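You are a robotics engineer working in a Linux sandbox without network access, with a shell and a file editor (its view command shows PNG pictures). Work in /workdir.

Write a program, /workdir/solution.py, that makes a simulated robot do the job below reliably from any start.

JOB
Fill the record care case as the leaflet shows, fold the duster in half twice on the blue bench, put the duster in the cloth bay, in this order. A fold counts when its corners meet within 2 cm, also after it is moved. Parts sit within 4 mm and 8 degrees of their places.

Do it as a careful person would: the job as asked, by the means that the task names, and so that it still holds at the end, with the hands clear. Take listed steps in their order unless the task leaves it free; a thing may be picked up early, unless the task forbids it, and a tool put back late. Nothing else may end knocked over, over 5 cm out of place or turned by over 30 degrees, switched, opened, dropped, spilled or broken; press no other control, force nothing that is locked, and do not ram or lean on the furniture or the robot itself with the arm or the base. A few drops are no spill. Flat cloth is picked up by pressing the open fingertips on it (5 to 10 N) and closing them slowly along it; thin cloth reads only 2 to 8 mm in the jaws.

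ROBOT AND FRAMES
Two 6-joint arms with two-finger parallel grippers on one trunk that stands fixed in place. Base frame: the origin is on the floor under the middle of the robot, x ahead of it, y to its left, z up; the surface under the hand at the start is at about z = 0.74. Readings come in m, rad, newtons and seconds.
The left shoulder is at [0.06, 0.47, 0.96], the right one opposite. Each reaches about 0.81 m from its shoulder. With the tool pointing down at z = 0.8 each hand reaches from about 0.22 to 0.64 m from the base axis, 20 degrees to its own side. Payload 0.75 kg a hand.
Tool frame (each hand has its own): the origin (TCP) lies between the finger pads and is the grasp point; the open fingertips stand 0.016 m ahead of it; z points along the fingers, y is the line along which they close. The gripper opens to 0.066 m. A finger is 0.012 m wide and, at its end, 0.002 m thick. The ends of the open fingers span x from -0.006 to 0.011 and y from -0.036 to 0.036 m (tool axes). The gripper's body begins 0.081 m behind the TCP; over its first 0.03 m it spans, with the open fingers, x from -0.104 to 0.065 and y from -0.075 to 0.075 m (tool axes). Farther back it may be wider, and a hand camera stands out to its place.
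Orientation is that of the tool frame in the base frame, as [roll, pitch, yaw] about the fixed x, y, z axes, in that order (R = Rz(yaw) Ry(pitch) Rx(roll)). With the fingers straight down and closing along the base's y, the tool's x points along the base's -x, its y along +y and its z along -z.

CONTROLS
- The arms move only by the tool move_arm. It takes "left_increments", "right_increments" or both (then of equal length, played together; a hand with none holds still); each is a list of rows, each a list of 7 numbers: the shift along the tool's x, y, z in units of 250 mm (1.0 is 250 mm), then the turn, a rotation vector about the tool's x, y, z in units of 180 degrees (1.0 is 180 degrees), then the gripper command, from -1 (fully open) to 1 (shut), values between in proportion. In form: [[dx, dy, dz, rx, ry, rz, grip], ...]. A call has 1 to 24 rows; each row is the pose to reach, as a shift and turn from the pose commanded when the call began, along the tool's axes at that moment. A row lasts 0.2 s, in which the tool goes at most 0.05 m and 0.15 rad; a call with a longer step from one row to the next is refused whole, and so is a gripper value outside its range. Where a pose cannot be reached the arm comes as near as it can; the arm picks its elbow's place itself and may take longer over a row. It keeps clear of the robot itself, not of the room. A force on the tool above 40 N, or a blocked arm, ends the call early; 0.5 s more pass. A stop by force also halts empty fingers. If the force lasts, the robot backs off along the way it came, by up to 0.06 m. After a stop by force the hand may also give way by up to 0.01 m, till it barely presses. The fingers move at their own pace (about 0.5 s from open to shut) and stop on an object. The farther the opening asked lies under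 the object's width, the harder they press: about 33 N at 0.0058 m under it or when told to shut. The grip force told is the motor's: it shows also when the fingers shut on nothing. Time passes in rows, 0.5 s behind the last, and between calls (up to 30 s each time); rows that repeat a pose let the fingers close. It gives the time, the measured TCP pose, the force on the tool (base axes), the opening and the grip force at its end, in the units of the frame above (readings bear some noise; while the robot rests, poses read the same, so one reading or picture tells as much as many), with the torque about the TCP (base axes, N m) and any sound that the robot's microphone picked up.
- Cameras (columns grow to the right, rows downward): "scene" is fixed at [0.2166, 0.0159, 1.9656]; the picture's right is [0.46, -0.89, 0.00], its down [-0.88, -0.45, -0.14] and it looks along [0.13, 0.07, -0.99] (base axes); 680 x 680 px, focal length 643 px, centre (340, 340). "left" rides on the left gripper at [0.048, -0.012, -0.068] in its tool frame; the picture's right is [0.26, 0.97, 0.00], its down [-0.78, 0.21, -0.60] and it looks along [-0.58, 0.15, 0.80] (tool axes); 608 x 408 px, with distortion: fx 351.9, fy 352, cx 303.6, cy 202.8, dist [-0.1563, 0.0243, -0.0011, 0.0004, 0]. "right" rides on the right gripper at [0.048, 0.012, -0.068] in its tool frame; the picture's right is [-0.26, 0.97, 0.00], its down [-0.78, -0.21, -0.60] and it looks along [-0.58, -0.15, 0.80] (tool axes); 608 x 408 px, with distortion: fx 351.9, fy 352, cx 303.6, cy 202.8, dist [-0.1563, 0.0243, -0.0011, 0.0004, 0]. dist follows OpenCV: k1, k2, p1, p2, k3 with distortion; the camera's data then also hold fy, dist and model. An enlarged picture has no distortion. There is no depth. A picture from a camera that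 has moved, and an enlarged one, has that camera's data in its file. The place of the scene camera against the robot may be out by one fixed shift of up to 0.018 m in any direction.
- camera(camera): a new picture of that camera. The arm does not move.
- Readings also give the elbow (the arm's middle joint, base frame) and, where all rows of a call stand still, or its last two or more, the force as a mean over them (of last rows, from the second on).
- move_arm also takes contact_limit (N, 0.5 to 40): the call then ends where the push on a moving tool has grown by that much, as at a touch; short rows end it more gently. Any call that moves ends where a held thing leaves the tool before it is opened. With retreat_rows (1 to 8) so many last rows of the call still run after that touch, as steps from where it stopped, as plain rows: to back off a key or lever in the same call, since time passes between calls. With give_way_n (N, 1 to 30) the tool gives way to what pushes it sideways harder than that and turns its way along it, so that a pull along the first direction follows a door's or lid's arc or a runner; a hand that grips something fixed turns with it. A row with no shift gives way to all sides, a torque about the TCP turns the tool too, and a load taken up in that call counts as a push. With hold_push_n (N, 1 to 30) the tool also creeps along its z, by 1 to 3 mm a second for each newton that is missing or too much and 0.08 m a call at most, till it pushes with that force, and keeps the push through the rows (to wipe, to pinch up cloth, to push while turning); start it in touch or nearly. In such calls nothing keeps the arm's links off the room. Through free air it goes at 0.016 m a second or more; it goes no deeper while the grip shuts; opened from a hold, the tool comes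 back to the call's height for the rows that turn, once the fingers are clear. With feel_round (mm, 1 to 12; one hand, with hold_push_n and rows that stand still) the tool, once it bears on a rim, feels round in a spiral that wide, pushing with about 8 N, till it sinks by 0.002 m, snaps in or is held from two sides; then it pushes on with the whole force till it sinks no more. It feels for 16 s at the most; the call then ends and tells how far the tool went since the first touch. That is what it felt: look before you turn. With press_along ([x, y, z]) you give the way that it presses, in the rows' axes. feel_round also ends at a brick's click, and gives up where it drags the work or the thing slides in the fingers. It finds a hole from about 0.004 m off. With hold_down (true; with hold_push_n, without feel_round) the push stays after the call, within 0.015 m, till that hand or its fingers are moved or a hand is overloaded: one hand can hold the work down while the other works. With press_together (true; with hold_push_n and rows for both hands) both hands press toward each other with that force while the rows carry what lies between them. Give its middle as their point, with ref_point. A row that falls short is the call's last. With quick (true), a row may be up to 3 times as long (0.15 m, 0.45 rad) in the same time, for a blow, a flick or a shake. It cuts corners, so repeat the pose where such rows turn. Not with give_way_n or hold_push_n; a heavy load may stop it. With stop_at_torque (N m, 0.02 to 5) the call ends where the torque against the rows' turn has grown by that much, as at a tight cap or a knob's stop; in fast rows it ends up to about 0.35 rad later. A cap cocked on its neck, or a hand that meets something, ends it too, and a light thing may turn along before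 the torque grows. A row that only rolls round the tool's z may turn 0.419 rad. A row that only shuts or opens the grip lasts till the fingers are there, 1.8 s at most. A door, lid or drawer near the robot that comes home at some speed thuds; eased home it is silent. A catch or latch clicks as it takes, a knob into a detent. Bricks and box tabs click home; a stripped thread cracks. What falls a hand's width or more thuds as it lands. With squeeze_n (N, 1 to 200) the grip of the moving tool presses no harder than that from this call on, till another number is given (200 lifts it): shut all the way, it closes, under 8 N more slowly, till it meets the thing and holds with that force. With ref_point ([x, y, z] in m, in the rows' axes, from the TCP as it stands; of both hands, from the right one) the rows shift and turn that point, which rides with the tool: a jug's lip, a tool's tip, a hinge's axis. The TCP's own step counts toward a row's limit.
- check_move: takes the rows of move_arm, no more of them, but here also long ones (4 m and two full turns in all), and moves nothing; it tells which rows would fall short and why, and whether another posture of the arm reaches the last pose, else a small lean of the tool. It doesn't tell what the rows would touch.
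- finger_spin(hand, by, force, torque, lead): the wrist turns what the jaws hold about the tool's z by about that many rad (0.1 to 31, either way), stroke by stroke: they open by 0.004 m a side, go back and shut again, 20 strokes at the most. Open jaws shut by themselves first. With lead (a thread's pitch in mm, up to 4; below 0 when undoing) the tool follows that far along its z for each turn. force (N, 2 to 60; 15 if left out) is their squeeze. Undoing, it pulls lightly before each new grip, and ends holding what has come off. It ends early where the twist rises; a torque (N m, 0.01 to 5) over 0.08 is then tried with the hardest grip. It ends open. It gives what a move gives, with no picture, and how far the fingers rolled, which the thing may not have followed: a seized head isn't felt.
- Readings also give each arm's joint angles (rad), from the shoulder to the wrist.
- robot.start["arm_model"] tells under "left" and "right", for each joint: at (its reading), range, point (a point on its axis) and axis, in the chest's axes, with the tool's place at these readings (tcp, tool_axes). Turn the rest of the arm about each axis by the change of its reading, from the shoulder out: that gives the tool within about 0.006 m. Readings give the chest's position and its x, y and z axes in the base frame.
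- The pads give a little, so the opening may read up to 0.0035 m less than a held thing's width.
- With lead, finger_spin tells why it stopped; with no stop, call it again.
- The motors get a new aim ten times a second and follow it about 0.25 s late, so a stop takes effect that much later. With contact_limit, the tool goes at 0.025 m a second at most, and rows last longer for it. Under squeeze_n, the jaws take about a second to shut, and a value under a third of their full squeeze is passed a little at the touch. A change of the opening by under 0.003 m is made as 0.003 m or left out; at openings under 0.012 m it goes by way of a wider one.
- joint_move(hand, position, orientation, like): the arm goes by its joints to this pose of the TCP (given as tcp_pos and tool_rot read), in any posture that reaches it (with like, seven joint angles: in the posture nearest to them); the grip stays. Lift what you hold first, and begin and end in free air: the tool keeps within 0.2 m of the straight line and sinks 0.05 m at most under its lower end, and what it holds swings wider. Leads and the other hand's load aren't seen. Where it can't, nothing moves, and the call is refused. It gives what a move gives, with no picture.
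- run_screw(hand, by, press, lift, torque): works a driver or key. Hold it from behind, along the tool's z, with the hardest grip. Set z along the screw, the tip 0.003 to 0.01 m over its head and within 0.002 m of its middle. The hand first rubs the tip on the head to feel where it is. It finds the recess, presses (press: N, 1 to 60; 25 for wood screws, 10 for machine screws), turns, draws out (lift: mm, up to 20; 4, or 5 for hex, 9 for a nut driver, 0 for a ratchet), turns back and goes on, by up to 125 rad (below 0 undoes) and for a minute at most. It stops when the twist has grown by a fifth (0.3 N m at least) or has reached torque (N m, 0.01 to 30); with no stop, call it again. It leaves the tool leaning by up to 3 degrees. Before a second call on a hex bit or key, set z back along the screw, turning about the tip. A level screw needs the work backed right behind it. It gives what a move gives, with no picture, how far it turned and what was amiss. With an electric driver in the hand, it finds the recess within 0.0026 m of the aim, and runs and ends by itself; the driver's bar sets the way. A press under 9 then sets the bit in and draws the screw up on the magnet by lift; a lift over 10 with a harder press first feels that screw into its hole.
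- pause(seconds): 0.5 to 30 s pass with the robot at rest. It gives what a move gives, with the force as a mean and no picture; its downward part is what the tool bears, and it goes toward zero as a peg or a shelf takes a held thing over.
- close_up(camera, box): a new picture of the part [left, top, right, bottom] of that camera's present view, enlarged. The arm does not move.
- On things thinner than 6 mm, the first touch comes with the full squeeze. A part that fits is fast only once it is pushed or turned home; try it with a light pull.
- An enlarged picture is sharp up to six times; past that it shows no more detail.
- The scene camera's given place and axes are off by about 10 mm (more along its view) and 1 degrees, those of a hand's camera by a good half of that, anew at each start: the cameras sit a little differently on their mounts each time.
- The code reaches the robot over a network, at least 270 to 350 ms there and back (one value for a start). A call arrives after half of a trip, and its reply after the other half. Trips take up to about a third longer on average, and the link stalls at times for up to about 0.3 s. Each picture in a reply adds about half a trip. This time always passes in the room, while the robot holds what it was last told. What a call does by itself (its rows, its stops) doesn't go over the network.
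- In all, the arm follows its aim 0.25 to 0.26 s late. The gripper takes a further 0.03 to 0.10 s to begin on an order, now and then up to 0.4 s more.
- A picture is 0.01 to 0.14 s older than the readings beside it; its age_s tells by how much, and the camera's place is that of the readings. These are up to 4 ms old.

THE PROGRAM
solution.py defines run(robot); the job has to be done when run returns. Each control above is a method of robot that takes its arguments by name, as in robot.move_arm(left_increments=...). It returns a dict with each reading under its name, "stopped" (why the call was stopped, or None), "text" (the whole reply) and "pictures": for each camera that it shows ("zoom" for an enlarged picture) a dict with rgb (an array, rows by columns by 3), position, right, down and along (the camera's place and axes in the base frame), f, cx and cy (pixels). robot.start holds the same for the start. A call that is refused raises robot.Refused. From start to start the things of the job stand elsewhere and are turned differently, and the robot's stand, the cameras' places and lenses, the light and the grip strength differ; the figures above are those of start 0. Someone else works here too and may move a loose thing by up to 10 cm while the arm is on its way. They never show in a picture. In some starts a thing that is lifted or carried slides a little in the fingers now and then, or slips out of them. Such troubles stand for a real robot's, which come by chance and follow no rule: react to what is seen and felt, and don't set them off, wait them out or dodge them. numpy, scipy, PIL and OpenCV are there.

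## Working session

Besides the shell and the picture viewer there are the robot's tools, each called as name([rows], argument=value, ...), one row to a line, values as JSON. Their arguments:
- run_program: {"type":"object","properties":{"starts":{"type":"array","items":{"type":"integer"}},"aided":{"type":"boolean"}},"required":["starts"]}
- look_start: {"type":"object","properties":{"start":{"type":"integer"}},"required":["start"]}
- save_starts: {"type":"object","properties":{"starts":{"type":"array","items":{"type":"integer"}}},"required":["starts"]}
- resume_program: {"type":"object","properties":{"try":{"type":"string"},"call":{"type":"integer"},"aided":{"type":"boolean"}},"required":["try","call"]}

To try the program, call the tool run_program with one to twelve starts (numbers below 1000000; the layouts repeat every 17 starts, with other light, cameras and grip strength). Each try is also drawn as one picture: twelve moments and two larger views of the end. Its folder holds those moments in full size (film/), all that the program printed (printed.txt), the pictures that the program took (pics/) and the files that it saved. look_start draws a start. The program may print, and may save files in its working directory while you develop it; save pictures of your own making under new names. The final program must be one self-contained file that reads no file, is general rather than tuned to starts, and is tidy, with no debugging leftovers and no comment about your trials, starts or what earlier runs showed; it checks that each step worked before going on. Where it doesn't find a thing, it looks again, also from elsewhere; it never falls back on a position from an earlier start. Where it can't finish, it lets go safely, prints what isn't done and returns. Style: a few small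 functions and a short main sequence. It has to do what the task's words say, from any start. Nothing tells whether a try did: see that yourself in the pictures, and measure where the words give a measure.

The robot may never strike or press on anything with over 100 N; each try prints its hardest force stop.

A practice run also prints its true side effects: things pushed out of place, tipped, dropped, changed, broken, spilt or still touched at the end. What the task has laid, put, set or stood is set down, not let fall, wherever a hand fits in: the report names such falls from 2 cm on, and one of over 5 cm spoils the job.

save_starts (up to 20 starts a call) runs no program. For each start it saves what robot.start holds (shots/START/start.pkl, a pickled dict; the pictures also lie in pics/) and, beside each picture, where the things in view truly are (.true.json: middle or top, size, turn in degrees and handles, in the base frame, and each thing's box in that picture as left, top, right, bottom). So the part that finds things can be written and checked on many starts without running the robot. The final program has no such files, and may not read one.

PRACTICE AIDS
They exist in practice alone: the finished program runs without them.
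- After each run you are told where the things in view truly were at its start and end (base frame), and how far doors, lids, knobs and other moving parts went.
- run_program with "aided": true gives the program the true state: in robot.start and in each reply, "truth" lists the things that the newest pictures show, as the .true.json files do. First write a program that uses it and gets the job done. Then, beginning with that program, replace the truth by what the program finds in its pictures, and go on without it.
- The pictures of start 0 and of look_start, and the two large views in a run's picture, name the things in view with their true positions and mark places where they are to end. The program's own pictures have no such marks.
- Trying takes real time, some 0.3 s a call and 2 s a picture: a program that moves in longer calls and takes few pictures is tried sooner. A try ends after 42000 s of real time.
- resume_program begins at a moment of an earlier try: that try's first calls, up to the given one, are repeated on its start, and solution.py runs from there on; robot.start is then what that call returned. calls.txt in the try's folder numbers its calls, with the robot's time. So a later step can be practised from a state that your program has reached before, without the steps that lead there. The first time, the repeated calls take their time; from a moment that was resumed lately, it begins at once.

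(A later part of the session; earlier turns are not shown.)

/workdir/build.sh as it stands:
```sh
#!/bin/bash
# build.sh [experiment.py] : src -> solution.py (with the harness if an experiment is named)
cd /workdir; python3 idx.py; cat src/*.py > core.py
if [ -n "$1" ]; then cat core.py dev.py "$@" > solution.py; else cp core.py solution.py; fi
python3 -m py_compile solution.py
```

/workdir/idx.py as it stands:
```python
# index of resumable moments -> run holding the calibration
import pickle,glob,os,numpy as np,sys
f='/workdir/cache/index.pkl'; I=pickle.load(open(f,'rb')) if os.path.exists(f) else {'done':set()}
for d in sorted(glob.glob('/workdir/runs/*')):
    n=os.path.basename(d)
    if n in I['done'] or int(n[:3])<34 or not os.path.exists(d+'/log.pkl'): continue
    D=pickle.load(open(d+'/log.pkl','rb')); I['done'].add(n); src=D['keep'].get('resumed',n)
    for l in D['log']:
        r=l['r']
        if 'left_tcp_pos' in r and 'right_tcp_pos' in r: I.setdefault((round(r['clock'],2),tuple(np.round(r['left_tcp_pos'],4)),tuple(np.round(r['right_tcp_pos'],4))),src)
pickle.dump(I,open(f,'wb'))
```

```bash
cd /workdir && cat src/50_pack.py src/70_main.py
```

```text
# ---------------------------------------------------------------- packing the case

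SLIDE = 0.02  # room under a carried part, as it may slide down in the fingers
TURNS = (0, 0.4, -0.4, 0.8, -0.8, 1.3)  # of the hand, to look from other sides


def travel(scene, arm, goal, part=None, held=None):
    """Go to a pose, up, across and down, no higher than it takes to pass over everything."""
    points = hand_points(round(arm.grip if part is None else part.width, 3))
    if part is not None:
        points = np.vstack([points, apply(held, part.mesh[::2, ::3]).reshape(-1, 3)])
    start, pace, arm.trim = arm.T, 1 / (1 + 0.5 * arm.load), np.zeros(6)
    room = 0.012 if part is None else SLIDE
    for level in BENCH + np.arange(0.015, 0.25, 0.012):
        ends = [raised(T, max(level - apply(T, points)[:, 2].min(), 0)) for T in (start, goal)]
        path = sweep(*map(arm.joints, ends), pace)
        between = [arm.place(q) for q in np.linspace(arm.joints(ends[0]), path[-1], int(3 * len(path) * pace) + 2)]
        if all(scene.clearance(cloud, [part]) > room and cloud[:, 2].min() > BENCH + room for cloud in (apply(T, points) for T in between)):
            break
    arm.follow(arm.line(start, ends[0], 0.015 * pace) + path + arm.line(ends[1], goal, 0.015 * pace))


def persist(step, *arguments):
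    """Do a step that can be taken up again from wherever an arm was stopped."""
    for _ in range(3):
        with suppress(Retry):
            return step(*arguments)
    raise Unfinished("an arm is held up")


def park(scene, arm):
    persist(travel, scene, arm, arm.parking())
    arm.jump(arm.parking())


def look_at(scene, arm, point, distance, turn):
    """A view of a point between the open fingertips, from as nearly above as the hand gets; None if it cannot."""
    mount, arm.grip = MOUNTS[arm.side][:3, 3], OPEN
    for tilt in np.arange(-0.25, 0.9, 0.05):
        turned = tool((0, 0, 0), bearing(point - arm.foot[:3, 3]) + turn, tilt)
        T = pose(point - apply(turned, mount + distance * unit(PAD - mount))) @ turned
        if arm.reaches(T) and arm.joints(T)[2] > 0.7:
            persist(travel, scene, arm, T)
            return arm.look()
    return None


def inspect(scene, arms, part):
    """Look from close by how a part that is astray rests, as the fixed camera cannot tell its height."""
    guess = scene.places[part]
    middle = apply(guess, part.middle)
    arm, ray = min(arms, key=lambda arm: np.linalg.norm(arm.foot[:3, 3] - middle)), scene.whole.T[:3, 3] - middle
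    if view := look_at(scene, arm, middle, 0.2, 0):
        fits = [fit_part(view, part, pose(z * ray / ray[2]) @ guess, 0.006, 0.2, rise=0.005) for z in np.arange(-0.01, 0.035, 0.008)]
        T, match = max(fits, key=lambda fit: fit[1])
        lowest = min(apply(T, part.mesh).reshape(-1, 3), key=lambda point: point[2])
        gap = lowest[2] - support(scene.case, lowest)
        if match > LIKELY:
            scene.places[part] = raised(T, -gap) if abs(gap) < 0.004 else T
        park(scene, arm)


def survey(scene, arms):
    """Look where everything stands; what the fixed camera does not show is looked for with the hands' cameras."""
    middle = apply(scene.case, (0.15, 0, 0))
    view = scene.zoom(middle, 0.38)
    scene.find_case(view)
    scene.find_leaflet(view)
    scene.find_bare(view)
    missing = scene.find_parts(view, PARTS)
    for turn, arm in product(TURNS, arms):
        if missing and (view := look_at(scene, arm, middle, 0.42, turn)):
            missing = scene.find_parts(view, missing)
            park(scene, arm)
    if missing:
        raise Unfinished("the %s was not found" % missing[0].name)
    for part in filter(scene.astray, PARTS):
        inspect(scene, arms, part)


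def see_part(scene, arm, part, guess):
    """The part on its surface as the hand camera sees it now."""
    T, match = fit_part(scene.unblocked(arm.look(), part, guess), part, guess, 0.004, rise=0.001)
    if match < LIKELY or np.linalg.norm(T[:3, 3] - guess[:3, 3]) > 0.008:
        raise Retry("the %s is not where it was" % part.name)
    return T


def see_held(view, arm, part, held):
    """The part in the tool frame, also where it has slid up or down in the fingers."""
    view, points = without(view, {}), apply(held, part.mesh).reshape(-1, 3)
    hide(view, apply(arm.T, points[np.abs(points[:, 1]) < part.width / 2 + 0.002]), 0)
    tilt = 0.06 if part.long else 0.015
    steady = fit_part(view, part, arm.T @ held, 0.002, tilt, rise=0.001)
    slides = [fit_part(view, part, raised(arm.T @ held, z), 0.0015, tilt, rise=0.003) for z in np.arange(-0.02, 0.018, 0.004)]
    slid = max(slides, key=lambda fit: fit[1])
    T, match = slid if slid[1] > steady[1] + 0.15 else steady
    if match < 0.5 or abs(arm.opening - part.width) > 0.005:
        raise Retry("the %s has slipped in the fingers" % part.name)
    return inv(arm.T) @ T


def see_case(scene, view, guess, places):
    """The case as the hand camera sees it now, if enough of it shows beside these parts."""
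    view = without(view, places)
    if len(edge_pixels(view, case_edges, guess)[0]) < 60:
        return guess
    case, share, _ = fit_case(view, guess, (0.003, 0.003, 0.002, 0.006, 0.006, 0.01), (12, 8, 5, 3, 2, 2))
    if share < 0.5:
        raise Retry("the case is not where it was")
    return case


def see_seated(view, part, home):
    """A part that was let go in its pocket: there, unless it clearly stands higher or askew."""
    settled = fit_part(view, part.sunk(), home, 0.002, 0.02, rise=0.0005)
    perches = [fit_part(view, part.sunk(), raised(home, z), 0.002, 0.1, rise=0.002) for z in (0.004, 0.008, DEPTH)]
    T, match = max(perches, key=lambda fit: fit[1])
    return T if match > settled[1] + 0.15 and (T[2, 3] > home[2, 3] + 0.0035 or T[2, 2] < UPRIGHT) else home


def take(scene, part, grasp):
    """Shut the jaws on a part, looking at it again on the way."""
    arm, place = grasp.arm, scene.places[part]
    relative, arm.grip = inv(place) @ grasp.T, grasp.opening
    rise = apply(place, part.mesh)[..., 2].max() + 0.012 - apply(grasp.T, hand_points(OPEN))[:, 2].min()
    backs = [pose(rise * (np.array([0, 0, 1]) - share * np.r_[grasp.T[:2, 2], 0])) for share in (1, 0.5, 0)]
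    back = max(backs, key=lambda back: min(hand_room(scene, blend(np.eye(4), back, k) @ grasp.T, grasp.opening, part) for k in (0.3, 0.6, 1)).clip(max=0.007))
    travel(scene, arm, back @ grasp.T)
    seen = see_part(scene, arm, part, place)
    T = raised(seen, place[2, 3] - seen[2, 3]) @ relative
    arm.settle(back @ T, blend(np.eye(4), back, 0.7) @ T, 0.002)
    arm.settle(blend(np.eye(4), back, 0.7) @ T, T, 0.0018)
    arm.stay([part.width + 0.004, 0, 0, 0])
    if abs(arm.opening - part.width) > 0.005:
        raise Retry("the jaws missed the %s" % part.name)
    arm.load = part.load
    return inv(arm.T) @ T @ grasp.held


def let_go(scene, arm, part):
    arm.load = 0.0
    arm.follow([arm.q])
    arm.stay([part.width + 2 * EASE] * 3)
    arm.move(raised(arm.T, 0.035), step=0.008)


def set_down(scene, arm, part, held, goal):
    """Stand the held part on the bench or in the bay."""
    travel(scene, arm, raised(goal, SLIDE) @ inv(held), part, held)
    T = goal @ inv(see_held(arm.look(), arm, part, held))
    arm.lower(raised(T, 0.012), raised(T, -0.001))
    scene.places[part] = goal
    let_go(scene, arm, part)


def drag(scene, arm, part, held, goal):
    """Slide the held part over the bench."""
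    arm.load = part.load / 2
    try:
        arm.move(pose(np.r_[(goal - arm.T @ held)[:2, 3], 0]) @ arm.T, step=0.004)
    finally:
        scene.places[part] = arm.T @ held
    let_go(scene, arm, part)


def nearest_turn(part, goal, T):
    """The goal, turned about its axis as much like T as the part's shape allows."""
    turn, step = heading(inv(goal) @ T), 2 * np.pi / part.symmetry
    return goal @ flat(0, 0, 0, turn if part.round else step * np.round(turn / step))


def shifted(T, ahead, aside, up):
    """The tool pose T shifted on the level, across and along its closing line, and up."""
    left = unit(T[:3, 1] * (1, 1, 0))
    return pose(ahead * np.cross(left, (0, 0, 1)) + aside * left + (0, 0, up)) @ T


def sink(arm, T, bottom):
    """Lower a part into its pocket, from where T has it on the floor; tells whether it went in.

    One that catches with its edge tips in; it is then pushed on toward its lower end.
    """
    if arm.lower(raised(T, DEPTH + 0.01), raised(T, DEPTH - 0.0055))[2] > 0.003:
        return False
    return any(arm.lower(shifted(T, ahead, 0, DEPTH - 0.0055 + abs(ahead)), shifted(T, ahead / 2, 0, bottom))[2] < 0.0035
               for ahead in (0, 0.0025, -0.0025))


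def insert(scene, arm, part, held, goal):
    """Bring the held part over its pocket by what the hand camera sees, and feel round till it goes in."""
    case, local = scene.case, inv(scene.case) @ goal
    others = {other: inv(case) @ T for other, T in scene.places.items() if other is not part}
    travel(scene, arm, raised(goal, DEPTH + SLIDE) @ inv(held), part, held)
    for ahead, aside in np.array([(3, 0), (11, 0), (-6, 0), (3, 9), (3, -9), (3, 0), (19, 0), (-14, 0)]) / 10000:
        view = arm.look()
        held = see_held(view, arm, part, held)
        case = see_case(scene, view, case, {**{other: case @ T for other, T in others.items()}, part: arm.T @ held})
        T = shifted(nearest_turn(part, case @ local, arm.T @ held) @ inv(held), ahead, aside, 0)
        arm.settle(raised(T, DEPTH + 0.015), raised(T, DEPTH + 0.004), 0.0006)
        bottom = max(FOAM + 0.0005 - apply(inv(case) @ T, hand_points(round(part.width, 3)))[:, 2].min(), -0.001)
        if bottom > DEPTH / 2:
            raise Retry("the %s is held too near its foot" % part.name)
        if sink(arm, T, bottom):
            scene.places[part] = goal
            let_go(scene, arm, part)
            view = arm.look()
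            case = see_case(scene, view, case, {other: case @ T for other, T in {**others, part: local}.items()})
            scene.places[part] = scene.case @ inv(case) @ see_seated(view, part, case @ local)
            return
        arm.move(raised(T, DEPTH + 0.012), step=0.004)
    raise Retry("the %s does not go in" % part.name)


def withdraw(scene, arms, move, held):
    """After a step has failed: set down a part that is still held, by feel as it may have slid, and let go."""
    arm, part = move.grasp.arm, move.part
    if held is not None and arm.grip == 0 and arm.opening > 0.005:
        T = scene.places[part] @ inv(held)
        if np.linalg.norm((arm.T - T)[:2, 3]) > 0.008:
            goal = best_move(scene, part, [move.grasp], resting_places(scene, arms, part), np.inf, set_down).goal
            T = T if goal is None else goal @ inv(held)
            travel(scene, arm, raised(T, 2 * SLIDE), part, inv(T) @ raised(T @ held, -SLIDE))
        for height in np.arange(0, arm.T[2, 3] - T[2, 3], 0.008)[::-1]:
            if arm.lower(arm.T, raised(T, height))[2] > 0.005:
                break
        scene.places[part] = T @ held
    let_go(scene, arm, part)


def pack(scene, arms):
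    """Put the parts in their pockets, in the order of the leaflet."""
    for _ in range(40):
        survey(scene, arms)
        waiting = [part for part in PARTS if not scene.seated(part)]
        if not waiting:
            return
        move, held = plan_move(scene, arms, waiting[0]), None
        try:
            held = take(scene, move.part, move.grasp)
            move.put(scene, move.grasp.arm, move.part, held, move.goal)
        except Retry:
            scene.failed.append(move.grasp.T)
            persist(withdraw, scene, arms, move, held)
        park(scene, move.grasp.arm)
    raise Unfinished("the %s is not in its pocket" % waiting[0].name)


# ---------------------------------------------------------------- the job

def get_ready(robot, arms):
    """Clear the fixed camera's view, find the case, and calibrate both arms on it."""
    for aside in (0.24, 0.34, 0.14):
        for arm in arms:
            persist(arm.jump, arm.parking(aside))
        with suppress(Unfinished):
            scene = Scene(robot)
            break
    else:
        raise Unfinished("the case was not found")
    for arm in arms:
        calibrate(arm, scene.case)
    return scene


def give_up(arm):
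    """Set down what the hand holds, let go and lift the hand clear."""
    def rows(heights):
        return {arm.side + "_increments": [arm.row(raised(arm.aim, height)) for height in heights]}

    with suppress(arm.robot.Refused):
        if arm.grip == 0:
            arm.robot.move_arm(**rows(np.linspace(-0.01, -0.24, 24)), contact_limit=15)
            arm.grip = min(arm.opening + 2 * EASE + 0.004, OPEN)
            arm.robot.move_arm(**rows([0, 0, 0]))
        if arm.T[2, 3] < SAFE:
            arm.robot.move_arm(**rows(np.linspace(0.01, 0.12, 12)))


def run(robot):
    arms = [Arm(robot, "left"), Arm(robot, "right")]
    steps = {"fill the case": pack, "fold the duster twice": fold_twice, "put the duster in its bay": stow}
    try:
        scene = get_ready(robot, arms)
        for name, step in list(steps.items()):
            step(scene, arms)
            del steps[name]
    except (Unfinished, Retry, robot.Refused) as trouble:
        for arm in arms:
            give_up(arm)
        print("Stopped: %s. Not done: %s." % (trouble, "; ".join(steps)))
```

```bash
cd /workdir && cat src/60_cloth.py
```

```text
# ---------------------------------------------------------------- seeing the duster

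SIDE = 0.2995
HALF = SIDE / 2 + 0.02  # the most that a folded side may measure
QUARTER_TURN = np.pi / 2
Patch = namedtuple("Patch", "area border")  # points all over the duster, and along its edge where that is not hidden


def yellow_patch(view, middle, half, faint=0.5):
    """The duster as the view shows it within half of a point, with what its sheen makes faint; None if it does not."""
    cell = half / 280
    ticks = np.arange(-half, half, cell)
    points = lift(grid(middle[0] + ticks, middle[1] + ticks), middle[2]).reshape(len(ticks), len(ticks), 3)
    pixels = view.project(points)
    yellow, known = -view.tints(pixels)[..., 1], view.shows(pixels)
    _, labels = cv2.connectedComponents(cv2.morphologyEx(((yellow > faint) & known).astype(np.uint8), cv2.MORPH_OPEN, np.ones((3, 3))))
    area = ((np.bincount(labels.ravel(), (yellow > 0.8).ravel()) * cell ** 2 > 0.002)[labels] & (labels > 0)).astype(np.uint8)
    if not area.any():
        return None
    cv2.drawContours(area, cv2.findContours(area, cv2.RETR_EXTERNAL, cv2.CHAIN_APPROX_NONE)[0], -1, 1, -1)
    edge = cv2.morphologyEx(area, cv2.MORPH_GRADIENT, cv2.getStructuringElement(cv2.MORPH_CROSS, (3, 3)))
    return Patch(points[area > 0], points[edge & cv2.erode(known.astype(np.uint8), np.ones((7, 7)), borderValue=0) > 0])


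def beside_case(scene, view):
    """The view with the case and its parts blanked out."""
    view = without(view, scene.places)
    hide(view, apply(scene.case, grid((-1, 1), (-1, 1), (0, 1)) * (*CASE, RIM)))
    return view


def four_corners(patch):
    """Corners of the straight sides that fit a patch, leftward round from the near right; None if a side is hidden."""
    corners = cv2.boxPoints(cv2.minAreaRect(patch.area[:, :2].astype(np.float32))).astype(float)
    around = corners - corners.mean(0)
    corners, points = corners[np.argsort(np.arctan2(around[:, 1], around[:, 0]))], patch.border[:, :2]
    for width in (0.025, 0.012, 0.006):
        lines = []
        for start, end in zip(corners, np.roll(corners, -1, 0)):
            along, length = unit(end - start), np.linalg.norm(end - start)
            s, d = ((points - start) @ [[along[0], -along[1]], [along[1], along[0]]]).T
            side = (np.abs(d) < width) & (s > width) & (s < length - width)
            if side.sum() < 40 or np.ptp(s[side]) < 0.4 * length:
                return None
            dx, dy, x, y = cv2.fitLine(points[side].astype(np.float32) * 1000, cv2.DIST_HUBER, 0, 0.01, 0.001).ravel()
            lines.append(np.cross((x / 1000, y / 1000, 1), (dx, dy, 0)))
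        crossings = np.cross(np.roll(lines, 1, 0), lines)
        corners = crossings[:, :2] / crossings[:, 2:]
    return lift(corners, BENCH)


def find_duster(scene):
    """The duster in a new picture of the fixed camera."""
    view = View(scene.robot.camera(camera="scene")["pictures"]["scene"])
    view.T = scene.whole.T
    return yellow_patch(beside_case(scene, view), scene.case[:3, 3] + (0.1, 0.3, 0), 0.55)


def see_duster(scene, arm):
    """Its corners as this hand's camera sees them, looking from other sides where that is needed."""
    patch = scene.duster = find_duster(scene)
    for attempt, turn in enumerate(TURNS):
        area = patch.area if patch else apply(scene.case, lift(grid((-0.1, 0.2), (0.2, 0.6)), 0))
        middle, size = (area.min(0) + area.max(0)) / 2, np.ptp(area, axis=0).max()
        if view := look_at(scene, arm, middle, 0.25 + 0.75 * size + 0.05 * min(attempt, 2), turn):
            patch = yellow_patch(beside_case(scene, view), middle, 0.6 * size + 0.08)
            if patch and (corners := four_corners(patch)) is not None:
                park(scene, arm)
                return corners
    raise Unfinished("the duster's outline was not found")


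def duster_moved(scene):
    """Whether the fixed camera now shows it beyond the outline that it had."""
    patch = scene.duster and find_duster(scene)
    if not patch:
        return False
    sides = ConvexHull(scene.duster.area[:, :2]).equations
    return np.mean((lift(patch.area[:, :2], 1) @ sides.T).max(1) > 0.006) > 0.02


def spans(corners):
    """Its two lengths away from the robot and its two lengths across."""
    return np.linalg.norm(corners[[[1, 2], [3, 2]]] - corners[[[0, 3], [0, 1]]], axis=-1)


def edge_touch(corners, side, inset):
    """The touch inside the middle of a side, heading inward; the sides are right, far, left and near."""
    start, end = corners[side], corners[(side + 1) % 4]
    inward = np.cross((0, 0, 1), unit(end - start))
    return np.r_[(start + end) / 2 + inset * inward, bearing(inward), 0, 0]


# ---------------------------------------------------------------- handling cloth
# A touch is where the fingertips are, their heading, and how they lean ahead and to the left (as tangents).

def touch_at(frame, x, y, z, yaw, ahead=0, left=0):
    return np.r_[apply(frame, (x, y, z)), heading(frame) + yaw, ahead, left]


def touching(touch):
    """The tool pose for a touch."""
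    ahead, left = flat(0, 0, 0, touch[3])[:3, :2].T
    z = unit(touch[4] * ahead + touch[5] * left - (0, 0, 1))
    y, T = unit(left - z * (left @ z)), np.eye(4)
    T[:3, :3] = np.c_[np.cross(y, z), y, z]
    return raised(pose(touch[:3]) @ T, 0.0085 * abs(T[2, 0])) @ pose(-PAD)


def present_touch(arm, near):
    """The touch of a hand as it stands, with its heading counted near to this angle."""
    T = arm.T
    yaw = bearing(T[:3, 1] - T[:3, 2] * T[2, 1] / T[2, 2]) - QUARTER_TURN
    lean = apply(flat(0, 0, 0, -yaw), T[:3, 2] / -T[2, 2])[:2]
    return np.r_[apply(raised(T, -0.0085 * abs(T[2, 0])), PAD), near + (yaw - near + np.pi) % (2 * np.pi) - np.pi, lean]


def reaching(arm, touch, level):
    """That pose, leaning farther where the arm's reach needs it; level turns the hand so that it need not roll."""
    out = unit(apply(flat(0, 0, 0, -touch[3]), touch[:3] - arm.foot[:3, 3])[:2])
    against = min(out @ unit(touch[4:]), 0) * min(np.linalg.norm(touch[4:]) / 0.3, 1)
    more = (np.arctan(out[1] / out[0]), np.sign(out[0]), 0) if level else (0, *unit(out - against * unit(touch[4:])))
    for lean in np.tan(np.arange(0, 1.25, 0.01)):
        T = touching(touch + lean * np.r_[0, 0, 0, more])
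        if arm.joints(T)[2] > 0.7 and arm.joints(T)[1] < 1.15:
            return T
    raise Unfinished("the duster is out of the %s hand's reach" % arm.side)


def joint_paths(routes, step, level=False):
    """Each arm's way along its route of touches, all in step."""
    legs = [np.linalg.norm(np.diff(route, axis=0) * np.repeat([1, 0.15], 3), axis=1) for route in routes.values()]
    marks = np.r_[0, np.cumsum(np.max(legs, axis=0))]
    ticks = np.linspace(0, marks[-1], int(marks[-1] / step) + 2)[1:]
    between = {arm: np.transpose([np.interp(ticks, marks, column) for column in np.transpose(route)]) for arm, route in routes.items()}
    return {arm: [arm.joints(reaching(arm, touch, level)) for touch in touches] for arm, touches in between.items()}


def pushing(aim, push):
    """The joint aim with as much on top as makes the soft joints press straight down by push newtons."""
    levers = [forward(aim)[2, 3] - forward(aim + step)[2, 3] for step in 1e-4 * np.eye(6)]
    return aim + push * GIVE * levers / 1e-4


def press(scene, touches, opening, push):
    """Press the open fingertips on the cloth; gives the joint aims that keep them so."""
    poses, aims = {arm: reaching(arm, touch, True) for arm, touch in touches.items()}, {}
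    if any(hand_room(scene, T, opening, None) < 0.001 for T in poses.values()):
        raise Unfinished("there is no room for the hand at the duster")
    for arm, T in poses.items():
        arm.grip = opening
        travel(scene, arm, raised(T, 0.04))
        down = arm.leads([arm.joints(raised(T, height)) for height in np.linspace(0.036, 0, 13)], False)
        aims[arm] = down + [pushing(down[-1], push * share) for share in (0.5, 1, 1, 1)]
    if duster_moved(scene):
        raise Retry("the duster is not where it was")
    play(aims)
    return {arm: rows[-1] for arm, rows in aims.items()}


def set_jaws(aims, opening):
    """Take the jaws to this opening at these aims. Cloth that shifts in them can end a call early."""
    for arm in aims:
        arm.grip = opening
    for _ in range(2):
        with suppress(Retry):
            return play({arm: [aim] for arm, aim in aims.items()})


def holds_cloth(arm):
    return arm.grip == 0 and arm.opening > 0.0008


def carry(routes, step=0.015):
    """Take the pinched cloth from where the hands are along their routes."""
    paths = joint_paths({arm: [present_touch(arm, route[0][3]), *route] for arm, route in routes.items()}, step)
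    for _ in range(4):
        try:
            play({arm: arm.leads(path, True) for arm, path in paths.items()})
            paths = None
        except Retry:
            done = sum(np.linalg.norm(np.array(path) - arm.q, axis=1) for arm, path in paths.items()).argmin()
            paths = {arm: path[done:] for arm, path in paths.items()}
        if not all(map(holds_cloth, routes)):
            raise Retry("the duster is not in the jaws")
        if not paths:
            return
    raise Retry("an arm is held up")


def pinch(scene, touches, opening, push, creep=0):
    """Press on the cloth, shut the jaws slowly along it while the touches creep by so much, and lift the tips clear."""
    aims = press(scene, touches, opening, push)
    ways = {arm: arm.joints(reaching(arm, touch + creep, True)) - arm.joints(reaching(arm, touch, True)) for arm, touch in touches.items()}
    for share in [*np.linspace(0.1, 1, 10), 1]:
        set_jaws({arm: aim + share * ways[arm] for arm, aim in aims.items()}, opening * (1 - share))
    carry({arm: [present_touch(arm, touch[3]) + (0, 0, 0.01, 0, 0, 0)] for arm, touch in touches.items()}, 0.004)


def release(scene, arms):
    """Open the jaws slowly where they are, and take the hands away."""
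    aims = {arm: backward(inv(arm.shoulder) @ arm.aim) for arm in arms if arm.grip == 0}
    for opening in (0.008, 0.014, 0.02):
        set_jaws(aims, opening)
    for arm in arms:
        persist(arm.follow, arm.line(arm.T, raised(arm.T, 0.04), 0.006))
    for arm in arms:
        park(scene, arm)


def slide(scene, arm, start, goal):
    """Pull the cloth over the bench under the open fingertips."""
    press(scene, {arm: start}, OPEN, 5)
    path = [arm.q] + joint_paths({arm: [start, goal]}, 0.008, True)[arm]
    ways = np.clip(np.diff(path, axis=0) / 0.0012, -1, 1)
    ways[:, 1] = 1
    aims = [pushing(arm.lead(q, way), 5) for q, way in zip(path[1:], ways)]
    play({arm: aims + aims[-1:]})
    release(scene, [arm])


# ---------------------------------------------------------------- folding the duster
# Both hands pinch the ends of the fold line and lift it, so that the halves hang side by side. They are laid down
# trailing, as a layer that is pushed keeps a wave; the second time they are drawn up over the bench's edge.
# The routes are the right hand's touches: in the folding frame for the folds, in the case's frame into the bay.

SPREAD = np.array([0.17, 0.19])  # the middle of the duster before it is folded
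FIRST_FOLD = [
    (0.14, 0.065, 0.16, 1.27, 0.5, 0), (0.108, 0.095, 0.16, 0.97, 0.5, 0), (0.073, 0.145, 0.16, 0.67, 0.5, 0),
    (0.03, 0.216, 0.147, 0.3, 0.4, 0.1), (0.032, 0.178, 0.125, 0.23, 0.3, 0.1), (0.035, 0.135, 0.095, 0.15, 0.2, 0.1),
    (0.037, 0.098, 0.06, 0.09, 0.1, 0.1), (0.04, 0.069, 0.025, 0.05, 0.1, 0.1), (0.04, 0.049, 0.004, 0.02, 0.1, 0.1)]
SECOND_FOLD = [
    (-0.03, 0.061, 0.15, QUARTER_TURN, 0.5, 0.2), (-0.03, 0.061, 0.04, QUARTER_TURN, 0.5, 0.4),
    (0.02, 0.061, 0.012, QUARTER_TURN, 0.5, 0.3), (0.15, 0.061, 0.005, QUARTER_TURN, 0.5, 0.3)]
INTO_BAY = [
    (0.04, 0.222, 0.052, 0.68, 0.3, 0.3), (0.066, 0.172, 0.052, 0.3, 0.3, 0.3), (0.05, 0.13, 0.042, -0.08, 0.3, 0.2),
    (0, 0.086, 0.024, -0.45, 0.3, 0.2), (-0.056, 0.026, 0.014, -0.62, 0.3, 0.2)]


def folding_frame(scene, left, right):
    """A frame on the bench's near edge, between the arms and clear of the case's left wall."""
    leftmost = apply(scene.case, lift(outline(CASE, 0, 0.01)[0], 0))[:, 1].max()
    return flat(scene.edge, max(leftmost, (left.foot + right.foot)[1, 3] / 2 + 0.02), BENCH)


def next_pull(frame, corners):
    """The pull by one side that the open duster needs to lie flat and square where both hands reach it, if any."""
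    slack, off = SIDE - spans(corners).min(1), SPREAD - apply(inv(frame), corners.mean(0))[:2]
    askew = abs(edge_touch(corners, 0, 0)[3] - QUARTER_TURN)
    if slack.max() < 0.011 and np.abs(off).max() < 0.015 and askew < 0.08:
        return None
    axis = slack.argmax() if slack.max() > 0.011 else np.abs(off).argmax()
    outward = np.eye(2)[axis] * np.sign(off[axis])
    start = edge_touch(corners, int(np.round(bearing(outward) / QUARTER_TURN) + 1) % 4, 0.04)
    goal = touch_at(frame, *SPREAD + (SIDE / 2 - 0.04) * outward, 0, bearing(-outward))
    goal[:2] += outward * max(slack[axis] + 0.005 - (goal - start)[:2] @ outward, 0)
    for touch in (start, goal):
        touch[3] = (touch[3] + 0.75 * np.pi) % np.pi - 0.75 * np.pi
    return start, goal


def fold(scene, left, right, corners, route, leans, nearer, opening, push):
    """Fold the duster along the line from the middle of its right side to the middle of its left side."""
    touches, seen = {left: edge_touch(corners, 2, 0.012)}, see_duster(scene, right)
    for inset in np.arange(0.01, 0.023, 0.002):
        touches[right] = edge_touch(seen, 0, inset) + (-nearer, 0, 0, 0, leans[0], 0)
        if hand_room(scene, reaching(right, touches[right], True), opening, None) > 0.001:
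            break
    touches = {right: touches[right], left: np.r_[touches[left][:3], touches[right][3], leans[1], 0]}
    pinch(scene, touches, opening, push)
    lifted = {arm: present_touch(arm, QUARTER_TURN) + (0, 0, 0.15, 0, 0, 0) for arm in touches}
    carry({arm: [touch] for arm, touch in lifted.items()})
    for arm, touch in lifted.items():
        arm.trim = arm.trim + arm.joints(reaching(arm, touch, False)) - arm.q
    width = np.linalg.norm((lifted[left] - lifted[right])[:2]) + 0.004
    route = [touch_at(folding_frame(scene, left, right), *touch) for touch in route]
    carry({right: route, left: [touch + (width * np.cos(touch[3]), width * np.sin(touch[3]), 0, 0, leans[1] - touch[4], 0) for touch in route]})
    release(scene, [left, right])


def fold_twice(scene, arms):
    """Look at the duster and take the next step with it, till it lies folded in four."""
    left, right = arms
    for _ in range(16):
        corners = see_duster(scene, left)
        lengths = spans(corners).mean(1)
        folded = lengths < 0.7 * SIDE
        if (lengths[folded] > HALF).any():
            raise Unfinished("the duster's corners do not meet")
        if folded.all():
            return
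        try:
            if folded.any():
                fold(scene, left, right, corners, SECOND_FOLD, (0.5, -0.25), 0.0025, 0.045, 27)
            elif pull := next_pull(folding_frame(scene, left, right), corners):
                slide(scene, left, *pull)
            else:
                fold(scene, left, right, corners, FIRST_FOLD, (0.45, 0), 0, 0.04, 14)
        except Retry:
            release(scene, arms)
    raise Unfinished("the duster could not be folded")


# ---------------------------------------------------------------- putting the duster in its bay

def corner_tip(scene, arm, guess, inward):
    """Where a corner's tip is, from two close views, as it may stand up."""
    crossings, points = [], []
    for turn in (-0.6, 0.4):
        view = look_at(scene, arm, guess + 0.01 * inward, 0.18, turn)
        patch = view and yellow_patch(beside_case(scene, view), guess + 0.03 * inward, 0.07)
        if patch is None:
            raise Retry("the duster's corner is not where it was")
        depths = patch.area @ inward
        points.append(patch.area[depths < depths.min() + 0.001].mean(0))
        ray = unit(points[-1] - view.T[:3, 3])
        crossings.append(np.eye(3) - np.outer(ray, ray))
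    return np.r_[np.linalg.solve(sum(crossings), sum(map(np.dot, crossings, points)))[:2], BENCH]


def draw_in(scene, arm, bite):
    """Take the closed corner, where all layers join, and draw the duster in a curve over the wall into the bay.

    One finger holds the layers down; the other, a little lower, sweeps the tip up against it.
    A small bite takes all layers, where a large one would take only the upper two.
    """
    corners = see_duster(scene, arm)
    inward = unit(corners[3] - corners[1])
    ahead, tip = np.cross(inward, (0, 0, 1)), corner_tip(scene, arm, corners[1], inward)
    opening = bite + 0.005
    touch = np.r_[tip + (bite - opening / 2) * inward + 0.007 * ahead, bearing(ahead), 0.2, 0.05]
    pinch(scene, {arm: touch}, opening, 20, np.r_[(opening / 2 + 0.002) * inward, 0, 0, 0.07])
    carry({arm: [touch_at(scene.case, *touch) for touch in INTO_BAY]}, 0.01)


def in_bay(scene, arm):
    """Whether the hand's camera shows the duster inside the bay, no larger than a neat quarter."""
    middle = apply(scene.case, (*BAY[0], FLOOR + 0.004))
    view = look_at(scene, arm, middle + (0, 0.03, 0), 0.42, 0)
    patch = view and yellow_patch(without(view, scene.places), middle, 0.2, faint=0.65)
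    park(scene, arm)
    if patch is None:
        return False
    size = cv2.minAreaRect(patch.area[:, :2].astype(np.float32))[1]
    return within(BAY, apply(inv(scene.case), patch.area)).min() > -0.012 and max(size) < HALF


def stow(scene, arms):
    """Lay the folded duster in the bay, and see that all is in its place."""
    right = arms[1]
    for bite in (0.02, 0.023, 0.026, 0.03):
        survey(scene, arms)
        try:
            draw_in(scene, right, bite)
            break
        except Retry:
            continue
        finally:
            release(scene, [right])
    survey(scene, arms)
    if not in_bay(scene, right):
        raise Unfinished("the duster does not lie folded in its bay")
    for part in PARTS:
        if not scene.seated(part):
            raise Unfinished("the %s has left its pocket" % part.name)
```

```bash
cd /workdir && cat dev.py tr.py trc.py e41.py sc.sh sm.sh; cat tools.py | head -60
```

```text
# ======== development harness (not part of the final program)
import pickle, time, traceback, sys
LOG=[]; NOTE=open('notes.txt','w')
np.set_printoptions(precision=4,suppress=True,linewidth=200)
CLOCK=[0.0,0]
def note(*a): print('[%d %.0f]'%(CLOCK[1],CLOCK[0]),*a,file=NOTE,flush=True)
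class Spy:
    def __init__(s,robot): s._r=robot; s.start=robot.start; s.Refused=robot.Refused; s.truth=robot.start.get('truth')
    def __getattr__(s,name):
        f=getattr(s._r,name)
        def call(**kw):
            r=f(**kw); CLOCK[1]+=1; CLOCK[0]=r.get('clock',CLOCK[0]); s.last=r
            if r.get('truth'): s.truth=list({t['name']:t for t in (s.truth or [])+r['truth']}.values())
            LOG.append(dict(n=CLOCK[1],call=name,kw=kw,r={k:v for k,v in r.items() if k!='pictures'}))
            extra=[l for l in r['text'].split('\n') if not l.startswith(('clock','left_','right_','chest','taken')) and 'joints allow' not in l and 'times; it' not in l and 'stops so far' not in l]
            if r['stopped'] or extra: note('REPLY',name,*([r['stopped']] if r['stopped'] else extra))
            return r
        return call
VIEWS=[]
_vi=View.__init__
def _vinit(s,pic):
    _vi(s,pic); s.n=CLOCK[1]; VIEWS.append(s); s.meta={k:v for k,v in pic.items() if k!='rgb'}
    if len(VIEWS)>22: o=VIEWS[-20]; o.rgb=o.smooth=None; o.hidden=np.packbits(o.hidden); o.packed=True
View.__init__=_vinit
KEEP={}
def thing(robot,name): return [t for t in robot.truth if t['name']==name][0]
def harness(main):
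    def run(robot):
        t0=time.process_time(); spy=Spy(robot)
        try: main(spy)
        except Exception: note(traceback.format_exc()); print(traceback.format_exc().splitlines()[-1][:150])
        finally:
            note('cpu',time.process_time()-t0)
            pickle.dump(dict(log=LOG,keep=KEEP,start={k:v for k,v in robot.start.items() if k!='pictures'},views=[dict(n=v.n,T=v.T,bench=v.bench,meta=v.meta,hidden=v.hidden if getattr(v,'packed',0) else np.packbits(v.hidden)) for v in VIEWS]),open('log.pkl','wb'))
    return run
import os, hashlib
def setup(robot,sides=('left','right')):
    """park, find the case, calibrate (cached between dev runs)"""
    arms={s:Arm(robot,s) for s in ('left','right')}
    for a in arms.values(): a.jump(a.parking())
    S=Scene(robot); KEEP['case']=S.case; note('case',S.case[:3,3],heading(S.case))
    for s in sides:
        a=arms[s]; calibrate(a,S.case); KEEP[s+'_bench']=a.bench
        note(s,np.degrees(a.errors[:6]),a.errors[6:9]*1000,np.degrees(a.errors[9:12]),a.errors[12:15]*1000,np.degrees(a.errors[15:])); KEEP[s]=a.errors
    return S,arms['left'],arms['right']
def room(robot,S):
    """true base frame -> room frame"""
    c=thing(robot,'cloth bay'); return S.case@inv(flat(*c['top'][:2],BENCH,np.radians(c['yaw']+90))@pose((0,-0.084,0)))
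def resumed(robot,pat):
    """arms and scene of an earlier try"""
    import glob
    D=pickle.load(open(sorted(glob.glob('/workdir/runs/%s*'%pat))[0]+'/log.pkl','rb')); now=robot.start
    robot.start={**D['start'],**now}; arms=[Arm(robot,s) for s in ('left','right')]
    for a in arms: a.bench=KEEP[a.side+'_bench']=D['keep'].get(a.side+'_bench'); a.errors=KEEP[a.side]=D['keep'].get(a.side,np.zeros(18)); a.grip=0 if now[a.side+'_gripper_force']>5 else min(a.opening,OPEN)
    S=Scene.__new__(Scene); S.robot=robot; S.places={}; S.failed=[]; S.case=KEEP['case']=D['keep']['case']; v=D['views'][0]
    S.whole=View(dict(v['meta'],rgb=np.zeros((680,680,3),np.uint8))); VIEWS.pop(); S.whole.T=v['T']; KEEP['resumed']=pat; S.edge=S.case[0,3]-0.148
    for a in arms:
        last=[l for l in D['log'] if l['r'].get('clock')==now['clock']]
        a.aim=a.shoulder@forward(a.lead(a.q,0))
    return S,*arms

# tracing wrappers
def short(p): return ''.join(w[0] for w in p.name.split())
def mm(v): return (np.asarray(v)*1000).round(1)
def wrap(name,after=None,before=None,owner=None):
    f=getattr(owner,name) if owner else globals()[name]
    def g(*a,**k):
        if before: before(*a,**k)
        r=f(*a,**k)
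        if after: after(r,*a,**k)
        return r
    if owner: setattr(owner,name,g)
    else: globals()[name]=g
FITS=KEEP.setdefault('fits',[]); LAST={}
def terr(a,p,T):
    if not a.robot.last.get('truth'): return ''
    t=[t for t in a.robot.last['truth'] if t['name']==p.name]
    if not t: return 'nt'
    if 'W' not in LAST: LAST['W']=KEEP['case']@inv(flat(0.4,-0.355 if thing(a.robot,'blue bench')['top'][1]<0 else -0.155,BENCH))
    c=apply(LAST['W'],t[0]['centre']); e=apply(T,p.middle)-c; y=yaw_tool(a); KEEP.setdefault('truth',[]).append((CLOCK[1],p.name,c,t[0],a.T)); return 'TRUE-ERR',mm(apply(flat(0,0,0,-y),e)).tolist()
def yaw_tool(a): u=np.cross(a.T[:3,1],(0,0,1)); return np.arctan2(u[1],u[0])
def tiltof(T): return np.degrees(np.arccos(np.clip(abs(T[2,2]),0,1))).round(1)
wrap('plan_move',lambda r,S,arms,p: note('PLAN',short(r.part),r.put.__name__,r.grasp.arm.side,'cost %.2f'%r.cost,'tilt',tiltof(r.grasp.T),'at',mm(S.places[r.part][:2,3]),'to',mm(r.goal[:3,3]),'q',np.degrees(r.grasp.arm.joints(r.goal@inv(r.grasp.held))).round()))
def _fp(r,v,p,T,*a,**k):
    LAST['m']=max(r[1],LAST.get('m',0)) if LAST.get('n')==v.n else r[1]; LAST['n']=v.n
wrap('fit_part',_fp)
wrap('see_part',lambda r,S,a,p,g: (FITS.append((LAST['n'],p.name,r)),note(' see_part',mm((r-g)[:3,3]),'m %.2f'%LAST['m'],*terr(a,p,r))))
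wrap('see_held',lambda r,v,a,p,h: (FITS.append((v.n,p.name,a.T@r)),note(' held',mm((a.T@r-a.T@h)[:3,3]),'tilt',tiltof(a.T@r),'m %.2f'%LAST['m'],'open',a.opening,*terr(a,p,a.T@r),'prior',*terr(a,p,a.T@h)[1:])))
wrap('fit_case',lambda r,*a,**k: LAST.update(share=r[1]))
wrap('see_case',lambda r,S,v,g,pl: (FITS.append((v.n,'case',r)),note(' case',mm(apply(r,(0,-0.1,0))-apply(g,(0,-0.1,0))),'tilt',tiltof(r),'share %.2f'%LAST['share'])))
wrap('move',lambda r,a,*g,**k: note('  move',mm((a.T-g[-1])[:3,3]),'z',mm(a.T[2,3]-BENCH),'F',a.force),owner=Arm)
wrap('stay',lambda r,a,g,**k: note('  jaws',mm(g[-1]),mm(a.opening)),owner=Arm)
def _sv(r,S,arms):
    KEEP.setdefault('places',{})[[v.n for v in VIEWS if v.meta['f']>700][-1]]=(S.case,{p.name:T for p,T in S.places.items()})
    note('SURVEY',[(short(p),mm((inv(S.pocket(p))@S.places[p])[:2,3]).tolist()) for p in PARTS if support(S.case,S.places[p][:3,3])>BENCH],'case',mm(S.case[:2,3]),np.degrees(heading(S.case)).round(1))
wrap('survey',_sv)

wrap('withdraw',before=lambda S,arms,m,h: note('RETRY',short(m.part),repr(sys.exc_info()[1])[:110],'open',m.grasp.arm.opening,[f.name for f in traceback.extract_tb(sys.exc_info()[2])][1:4] if sys.exc_info()[2] else ''))
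wrap('lower',lambda r,a,s,g,*k,**kw: note('  lower',mm(r),'z',mm(a.T[2,3]-BENCH),'F',a.force),owner=Arm)
wrap('sink',lambda r,*a: note('SINK',r))
def _ss(r,view,part,home):
    s=fit_part(view,part.sunk(),home,0.001,0.02,rise=0.0005); ps=[fit_part(view,part.sunk(),raised(home,z),0.002,0.1,rise=0.002) for z in (0.004,0.008,DEPTH)]; p=max(ps,key=lambda f:f[1])
    FITS.append((view.n,part.name,r)); KEEP.setdefault('seated',[]).append((view.n,part.name,home))
    note('SEATED',short(part),r is home,'m %.2f'%s[1],mm((s[0]-home)[:3,3]),'perch %.2f'%p[1],mm((p[0]-home)[:3,3]),tiltof(p[0]))
wrap('see_seated',_ss)
def axis(T): return (np.degrees(np.arccos(T[2,2])).round().item(),np.degrees(bearing(T[:3,2])).round().item())
wrap('inspect',lambda r,S,arms,p: (FITS.append((LAST['n'],p.name,S.places[p])),note('INSPECT',short(p),mm(apply(S.places[p],p.middle)),axis(S.places[p]),'m %.2f'%LAST['m'],'was',mm(apply(LAST['was'],p.middle)),axis(LAST['was']),'true',S.robot.truth and mm(apply(room(S.robot,S),thing(S.robot,p.name)['centre'])))),before=lambda S,arms,p: LAST.update(was=S.places[p]))
def _gr(S,robot,arms):
    KEEP['case']=S.case; note('case',S.case[:3,3],heading(S.case))
    for a in arms: KEEP[a.side]=a.errors; KEEP[a.side+'_bench']=a.bench
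wrap('get_ready',_gr)

# tracing wrappers for the cloth
def mm(v): return (np.asarray(v)*1000).round(1)
def mi(v): return str((np.asarray(v)*1000).round().astype(int).tolist()).replace(' ','')
def wrap(name,after=None,before=None,owner=None):
    f=getattr(owner,name) if owner else globals()[name]
    def g(*a,**k):
        if before: before(*a,**k)
        r=f(*a,**k)
        if after: after(r,*a,**k)
        return r
    if owner: setattr(owner,name,g)
    else: globals()[name]=g
def truth_corners(robot,S): return apply(room(robot,S),np.array(thing(robot,'duster')['own_corners']))
def tcorners(S,label='',half=0.26,at=(0.02,0.26,0)):
    robot=S.robot; v=S.zoom(apply(S.case,at),half)
    if not robot.truth: return
    t=thing(robot,'duster'); c=truth_corners(robot,S); KEEP.setdefault('corners',{})[v.n]=c
    d=np.linalg.norm(c[:,None]-c,axis=-1)*1000
    note('TRUE',label,mi(apply(inv(S.case),c)),'d',d[np.triu_indices(4,1)].round().astype(int),'top',t['top_z']); return c
def variant(n):
    f='/workdir/cache/variant'; k=int(open(f).read()) if os.path.exists(f) else 0; open(f,'w').write(str(k+1)); note('VARIANT',k%n); return k%n
def packed(robot,pat,jump=True):
    S,L,R=resumed(robot,pat); S.places={p:S.pocket(p) for p in PARTS}; S.leaflet=None; S.duster=None
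    if jump:
        L.jump(L.parking()); R.jump(R.parking()); S.find_leaflet(S.zoom(apply(S.case,(0.15,0,0)),0.38))
    return S,L,R
def _sd(r,S,a):
    extra=''
    if S.robot.truth:
        c=truth_corners(S.robot,S); d=np.linalg.norm(c[:,None,:2]-r[:,:2],axis=-1); extra='off '+mi(c[:,:2]-r[d.argmin(1),:2])
    note('see',a.side[0],mi(apply(inv(S.case),r)[:,:2]),'spans',mi(spans(r)),extra)
wrap('see_duster',_sd)
wrap('release',lambda r,S,arms: tcorners(S,'released'))
wrap('pinch',lambda r,S,t,o,p,c=0: note('pinched',[(a.side[0],mm(a.opening).item()) for a in t]))
wrap('press',lambda r,S,t,o,p: note('pressed',[(a.side[0],mi(present_touch(a,0)[:3]-t[a][:3]),'roll',round(a.T[2,1],3),'lean',present_touch(a,0)[4].round(2).item(),a.force[2].round().item()) for a in t]))
wrap('slide',before=lambda S,a,s,g: note('slide',mi(apply(inv(S.case),s[:3])),s[3].round(2),'->',mi(apply(inv(S.case),g[:3])),g[3].round(2)))
wrap('in_bay',lambda r,S,a: (tcorners(S,'END',0.16,(0,0.06,0)),note('IN_BAY',r)))
wrap('release',before=lambda S,arms: sys.exc_info()[1] and note('RETRY cloth',repr(sys.exc_info()[1])[:100],[a.opening for a in arms]))
def which(robot):
    """the run whose log holds the moment that is resumed"""
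    import glob
    I=pickle.load(open('/workdir/cache/index.pkl','rb')); I.pop('done'); r=robot.start
    K=np.array([np.r_[k[0]/1000,k[1],k[2]] for k in I]); return list(I.values())[np.linalg.norm(K-np.r_[r['clock']/1000,r['left_tcp_pos'],r['right_tcp_pos']],axis=1).argmin()]
def tips(S,*arms): return [mi(apply(inv(S.case),present_touch(a,0)[:3])) for a in arms]
SC=[]
wrap('fold_twice',before=lambda S,arms: (SC.append(S),note('PACKED')))
wrap('duster_moved',lambda r,S: r and note('MOVED'))
wrap('give_up',before=lambda a: a.side=='left' and note(traceback.format_exc()))
def _carry(r,routes,*a):
    S=SC and SC[-1]
    if S and S.robot.truth and len(routes)==2 and min(a.T[2,3] for a in routes)>BENCH+0.1:
        S.robot.camera(camera='scene'); note('LIFTED',*tips(S,*routes),mi(apply(inv(S.case),truth_corners(S.robot,S))))
wrap('carry',_carry)
wrap('corner_tip',lambda r,S,a,g,i: note('tip',mi(r-g)))
def _pj(r,S,t,o,p,c=0): [S.robot.close_up(camera=a.side,box=[200,0,500,225]) for a in t]
wrap('pinch',_pj)
wrap('stow',lambda r,S,arms: note('DONE'))
run=harness(run)
#!/bin/bash
# sc.sh RUN : cloth summary
for d in /workdir/runs/$1*; do echo "== $(basename $d) packing: $(grep -c PLAN $d/notes.txt) moves, $(grep -c 'SINK False' $d/notes.txt) misses, retries: $(grep 'RETRY' $d/notes.txt | grep -v 'RETRY cloth' | sed -E 's/.*RETRY //; s/Retry\(//; s/ open.*//' | cut -c1-50 | tr '\n' ';')"
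sed -n '/PACKED/,$p' $d/notes.txt | grep -E "^\[.*(PACKED|slide|pinched|TRUE|RETRY|REPLY|IN_BAY|DONE)" | grep -v "left the tool" | awk '/slide/{s=1; printf "slide; "; next} /TRUE/&&s{s=0; next} {print}' | sed -E "s/^\[([0-9]+) [0-9]+\]/\1/; s/TRUE (released|END) .* d /\1 /; s/[(),']//g; s/  +/ /g" | cut -c1-100 | tr '\n' ';'; echo; grep -E "Error|\.Unfinished|\.Retry" $d/notes.txt | cut -c1-150; done
#!/bin/bash
# sm.sh RUN : short summary of every start of a run
for d in /workdir/runs/$1*; do echo "== $(basename $d)"; grep -E "PLAN|SINK False|RETRY|REPLY|Error|\.Unfinished|\.Retry|END|cpu" $d/notes.txt | grep -v "REPLY.*None \['stops" | sed -E 's/ q \[.*//; s/ at \[.*//; s/ cost / /; s/PLAN //; s/ tilt / t/; s/right/R/; s/left/L/; s/^\[([0-9]+) [0-9]+\]/\1/; s/Retry\(//; s/ insert / /; s/.*SINK False/x SINK/' | cut -c1-110 | awk '{k=$2 $3 $4; if (k !~ /RETRY/) k=$2 $3; c[k]++; if (c[k]<=4 || $2=="SINK") printf "%s; ", ($2=="SINK"?"x":$0)}' ; echo; done
import pickle,glob,json,cv2,numpy as np,os
from mont import mont
from core import *
np.set_printoptions(precision=4,suppress=True,linewidth=200)
def rd(pat): return sorted(glob.glob(f'/workdir/runs/{pat}*'))
_L={}
def load(d):
    if d not in _L: _L[d]=pickle.load(open(f'{d}/log.pkl','rb'))
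    return _L[d]
_M={}
def view(d,n):
    D=load(d); v=[v for v in D['views'] if v['n']==n][0]
    if d not in _M:
        fs=[f for f in sorted(glob.glob(f'{d}/pics/*.json')) if not f.endswith('true.json') and not os.path.basename(f).startswith('000')]
        fs.sort(key=lambda f:int(os.path.basename(f).split('_')[0])); _M[d]=[(f,json.load(open(f))) for f in fs]
    ns=[l['n'] for l in D['log'] if l['call'] in ('camera','close_up')]; f=_M[d][ns.index(n)-len(ns)][0]
    V=View(dict(v['meta'],rgb=cv2.imread(f[:-5]+'.png')[...,::-1].copy())); V.T=v['T']; V.n=n; V.file=f; V.bench=v.get('bench',V.bench)
    V.hidden=np.unpackbits(v['hidden'])[:V.hidden.size].reshape(V.hidden.shape); return V
def dots(im,px,col=(0,255,0),r=10):
    for p in px: cv2.circle(im,tuple(np.clip(np.round(p*16),-1e5,1e5).astype(int).tolist()),r,col,-1,cv2.LINE_AA,4)
    return im
def overlay(v,edges,T,im=None,col=(0,255,0),r=10):
    im=np.ascontiguousarray(v.rgb.copy()) if im is None else im
    cs,_=cv2.findContours(v.hidden,0,1); cv2.drawContours(im,cs,-1,(255,0,0),1)
    return dots(im,edge_pixels(v,edges,T)[1],col,r)
class _R:
    def __init__(s,D): s.start=D['start']
def arms_of(d):
    D=load(d); src=load(rd(D['keep']['resumed'])[0]) if 'resumed' in D['keep'] else D
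    r=_R(src); r.start={**src['start'],**D['start']}; A=[Arm(r,s) for s in ('left','right')]
    for a in A: a.errors=D['keep'].get(a.side,np.zeros(18))
    return A
def skeleton(a,q):
    """told-frame points with radii"""
    T=a.shoulder@forward(q); up=a.shoulder@pose(turn=(0,0,q[0]))@pose(turn=(0,q[1]+CRANK,0))@pose((0,0,UPPER)); wr=apply(T,(0,0,-HAND))
    link=np.vstack([np.linspace(up[:3,3],wr,12),np.linspace(wr,apply(T,(0,0,-0.11)),5)])
    box=np.vstack([grid(np.linspace(-0.105,-0.04,4),np.linspace(-0.04,0.04,4),(-0.085,-0.13)),grid(np.linspace(-0.03,0.034,3),np.linspace(-0.075,0.075,7),(-0.065,-0.1)),grid([0.067],(-0.025,0.025),(-0.066,-0.1))])
    return np.vstack([link,apply(T,box)]),np.r_[np.full(len(link),0.035),np.zeros(len(box))]
def apart(L,qL,R,qR):
    (a,ra),(b,rb)=skeleton(L,qL),skeleton(R,qR); return (np.linalg.norm(a[:,None]-b,axis=-1)-ra[:,None]-rb).min()

def scene_at(d,n):
    """the scene as surveyed from the last zoom up to call n"""
    D=load(d); S=Scene.__new__(Scene); S.case=D['keep']['case']; S.places={}; S.failed=[]; S.whole=view(d,D['views'][0]['n'])
    if 'places' in D['keep']:
        k=max(k for k in D['keep']['places'] if k<=n); S.case,pl=D['keep']['places'][k]; S.places={p:pl[p.name] for p in PARTS if p.name in pl}; V=view(d,k)
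    else:
        V=view(d,[v['n'] for v in D['views'] if v['n']<=n and v['meta']['f']>700][-1]); S.leaflet=None; S.find_leaflet(V); S.find_parts(V,PARTS)
    S.find_leaflet(V); S.find_bare(V); return S,V
```

```bash
cd /workdir && cp -r src bak/src_142 && ./build.sh tr.py trc.py e41.py && df -h /workdir | tail -1
```

```text
/dev/vda        252G  2.7G   79G   4% /
```

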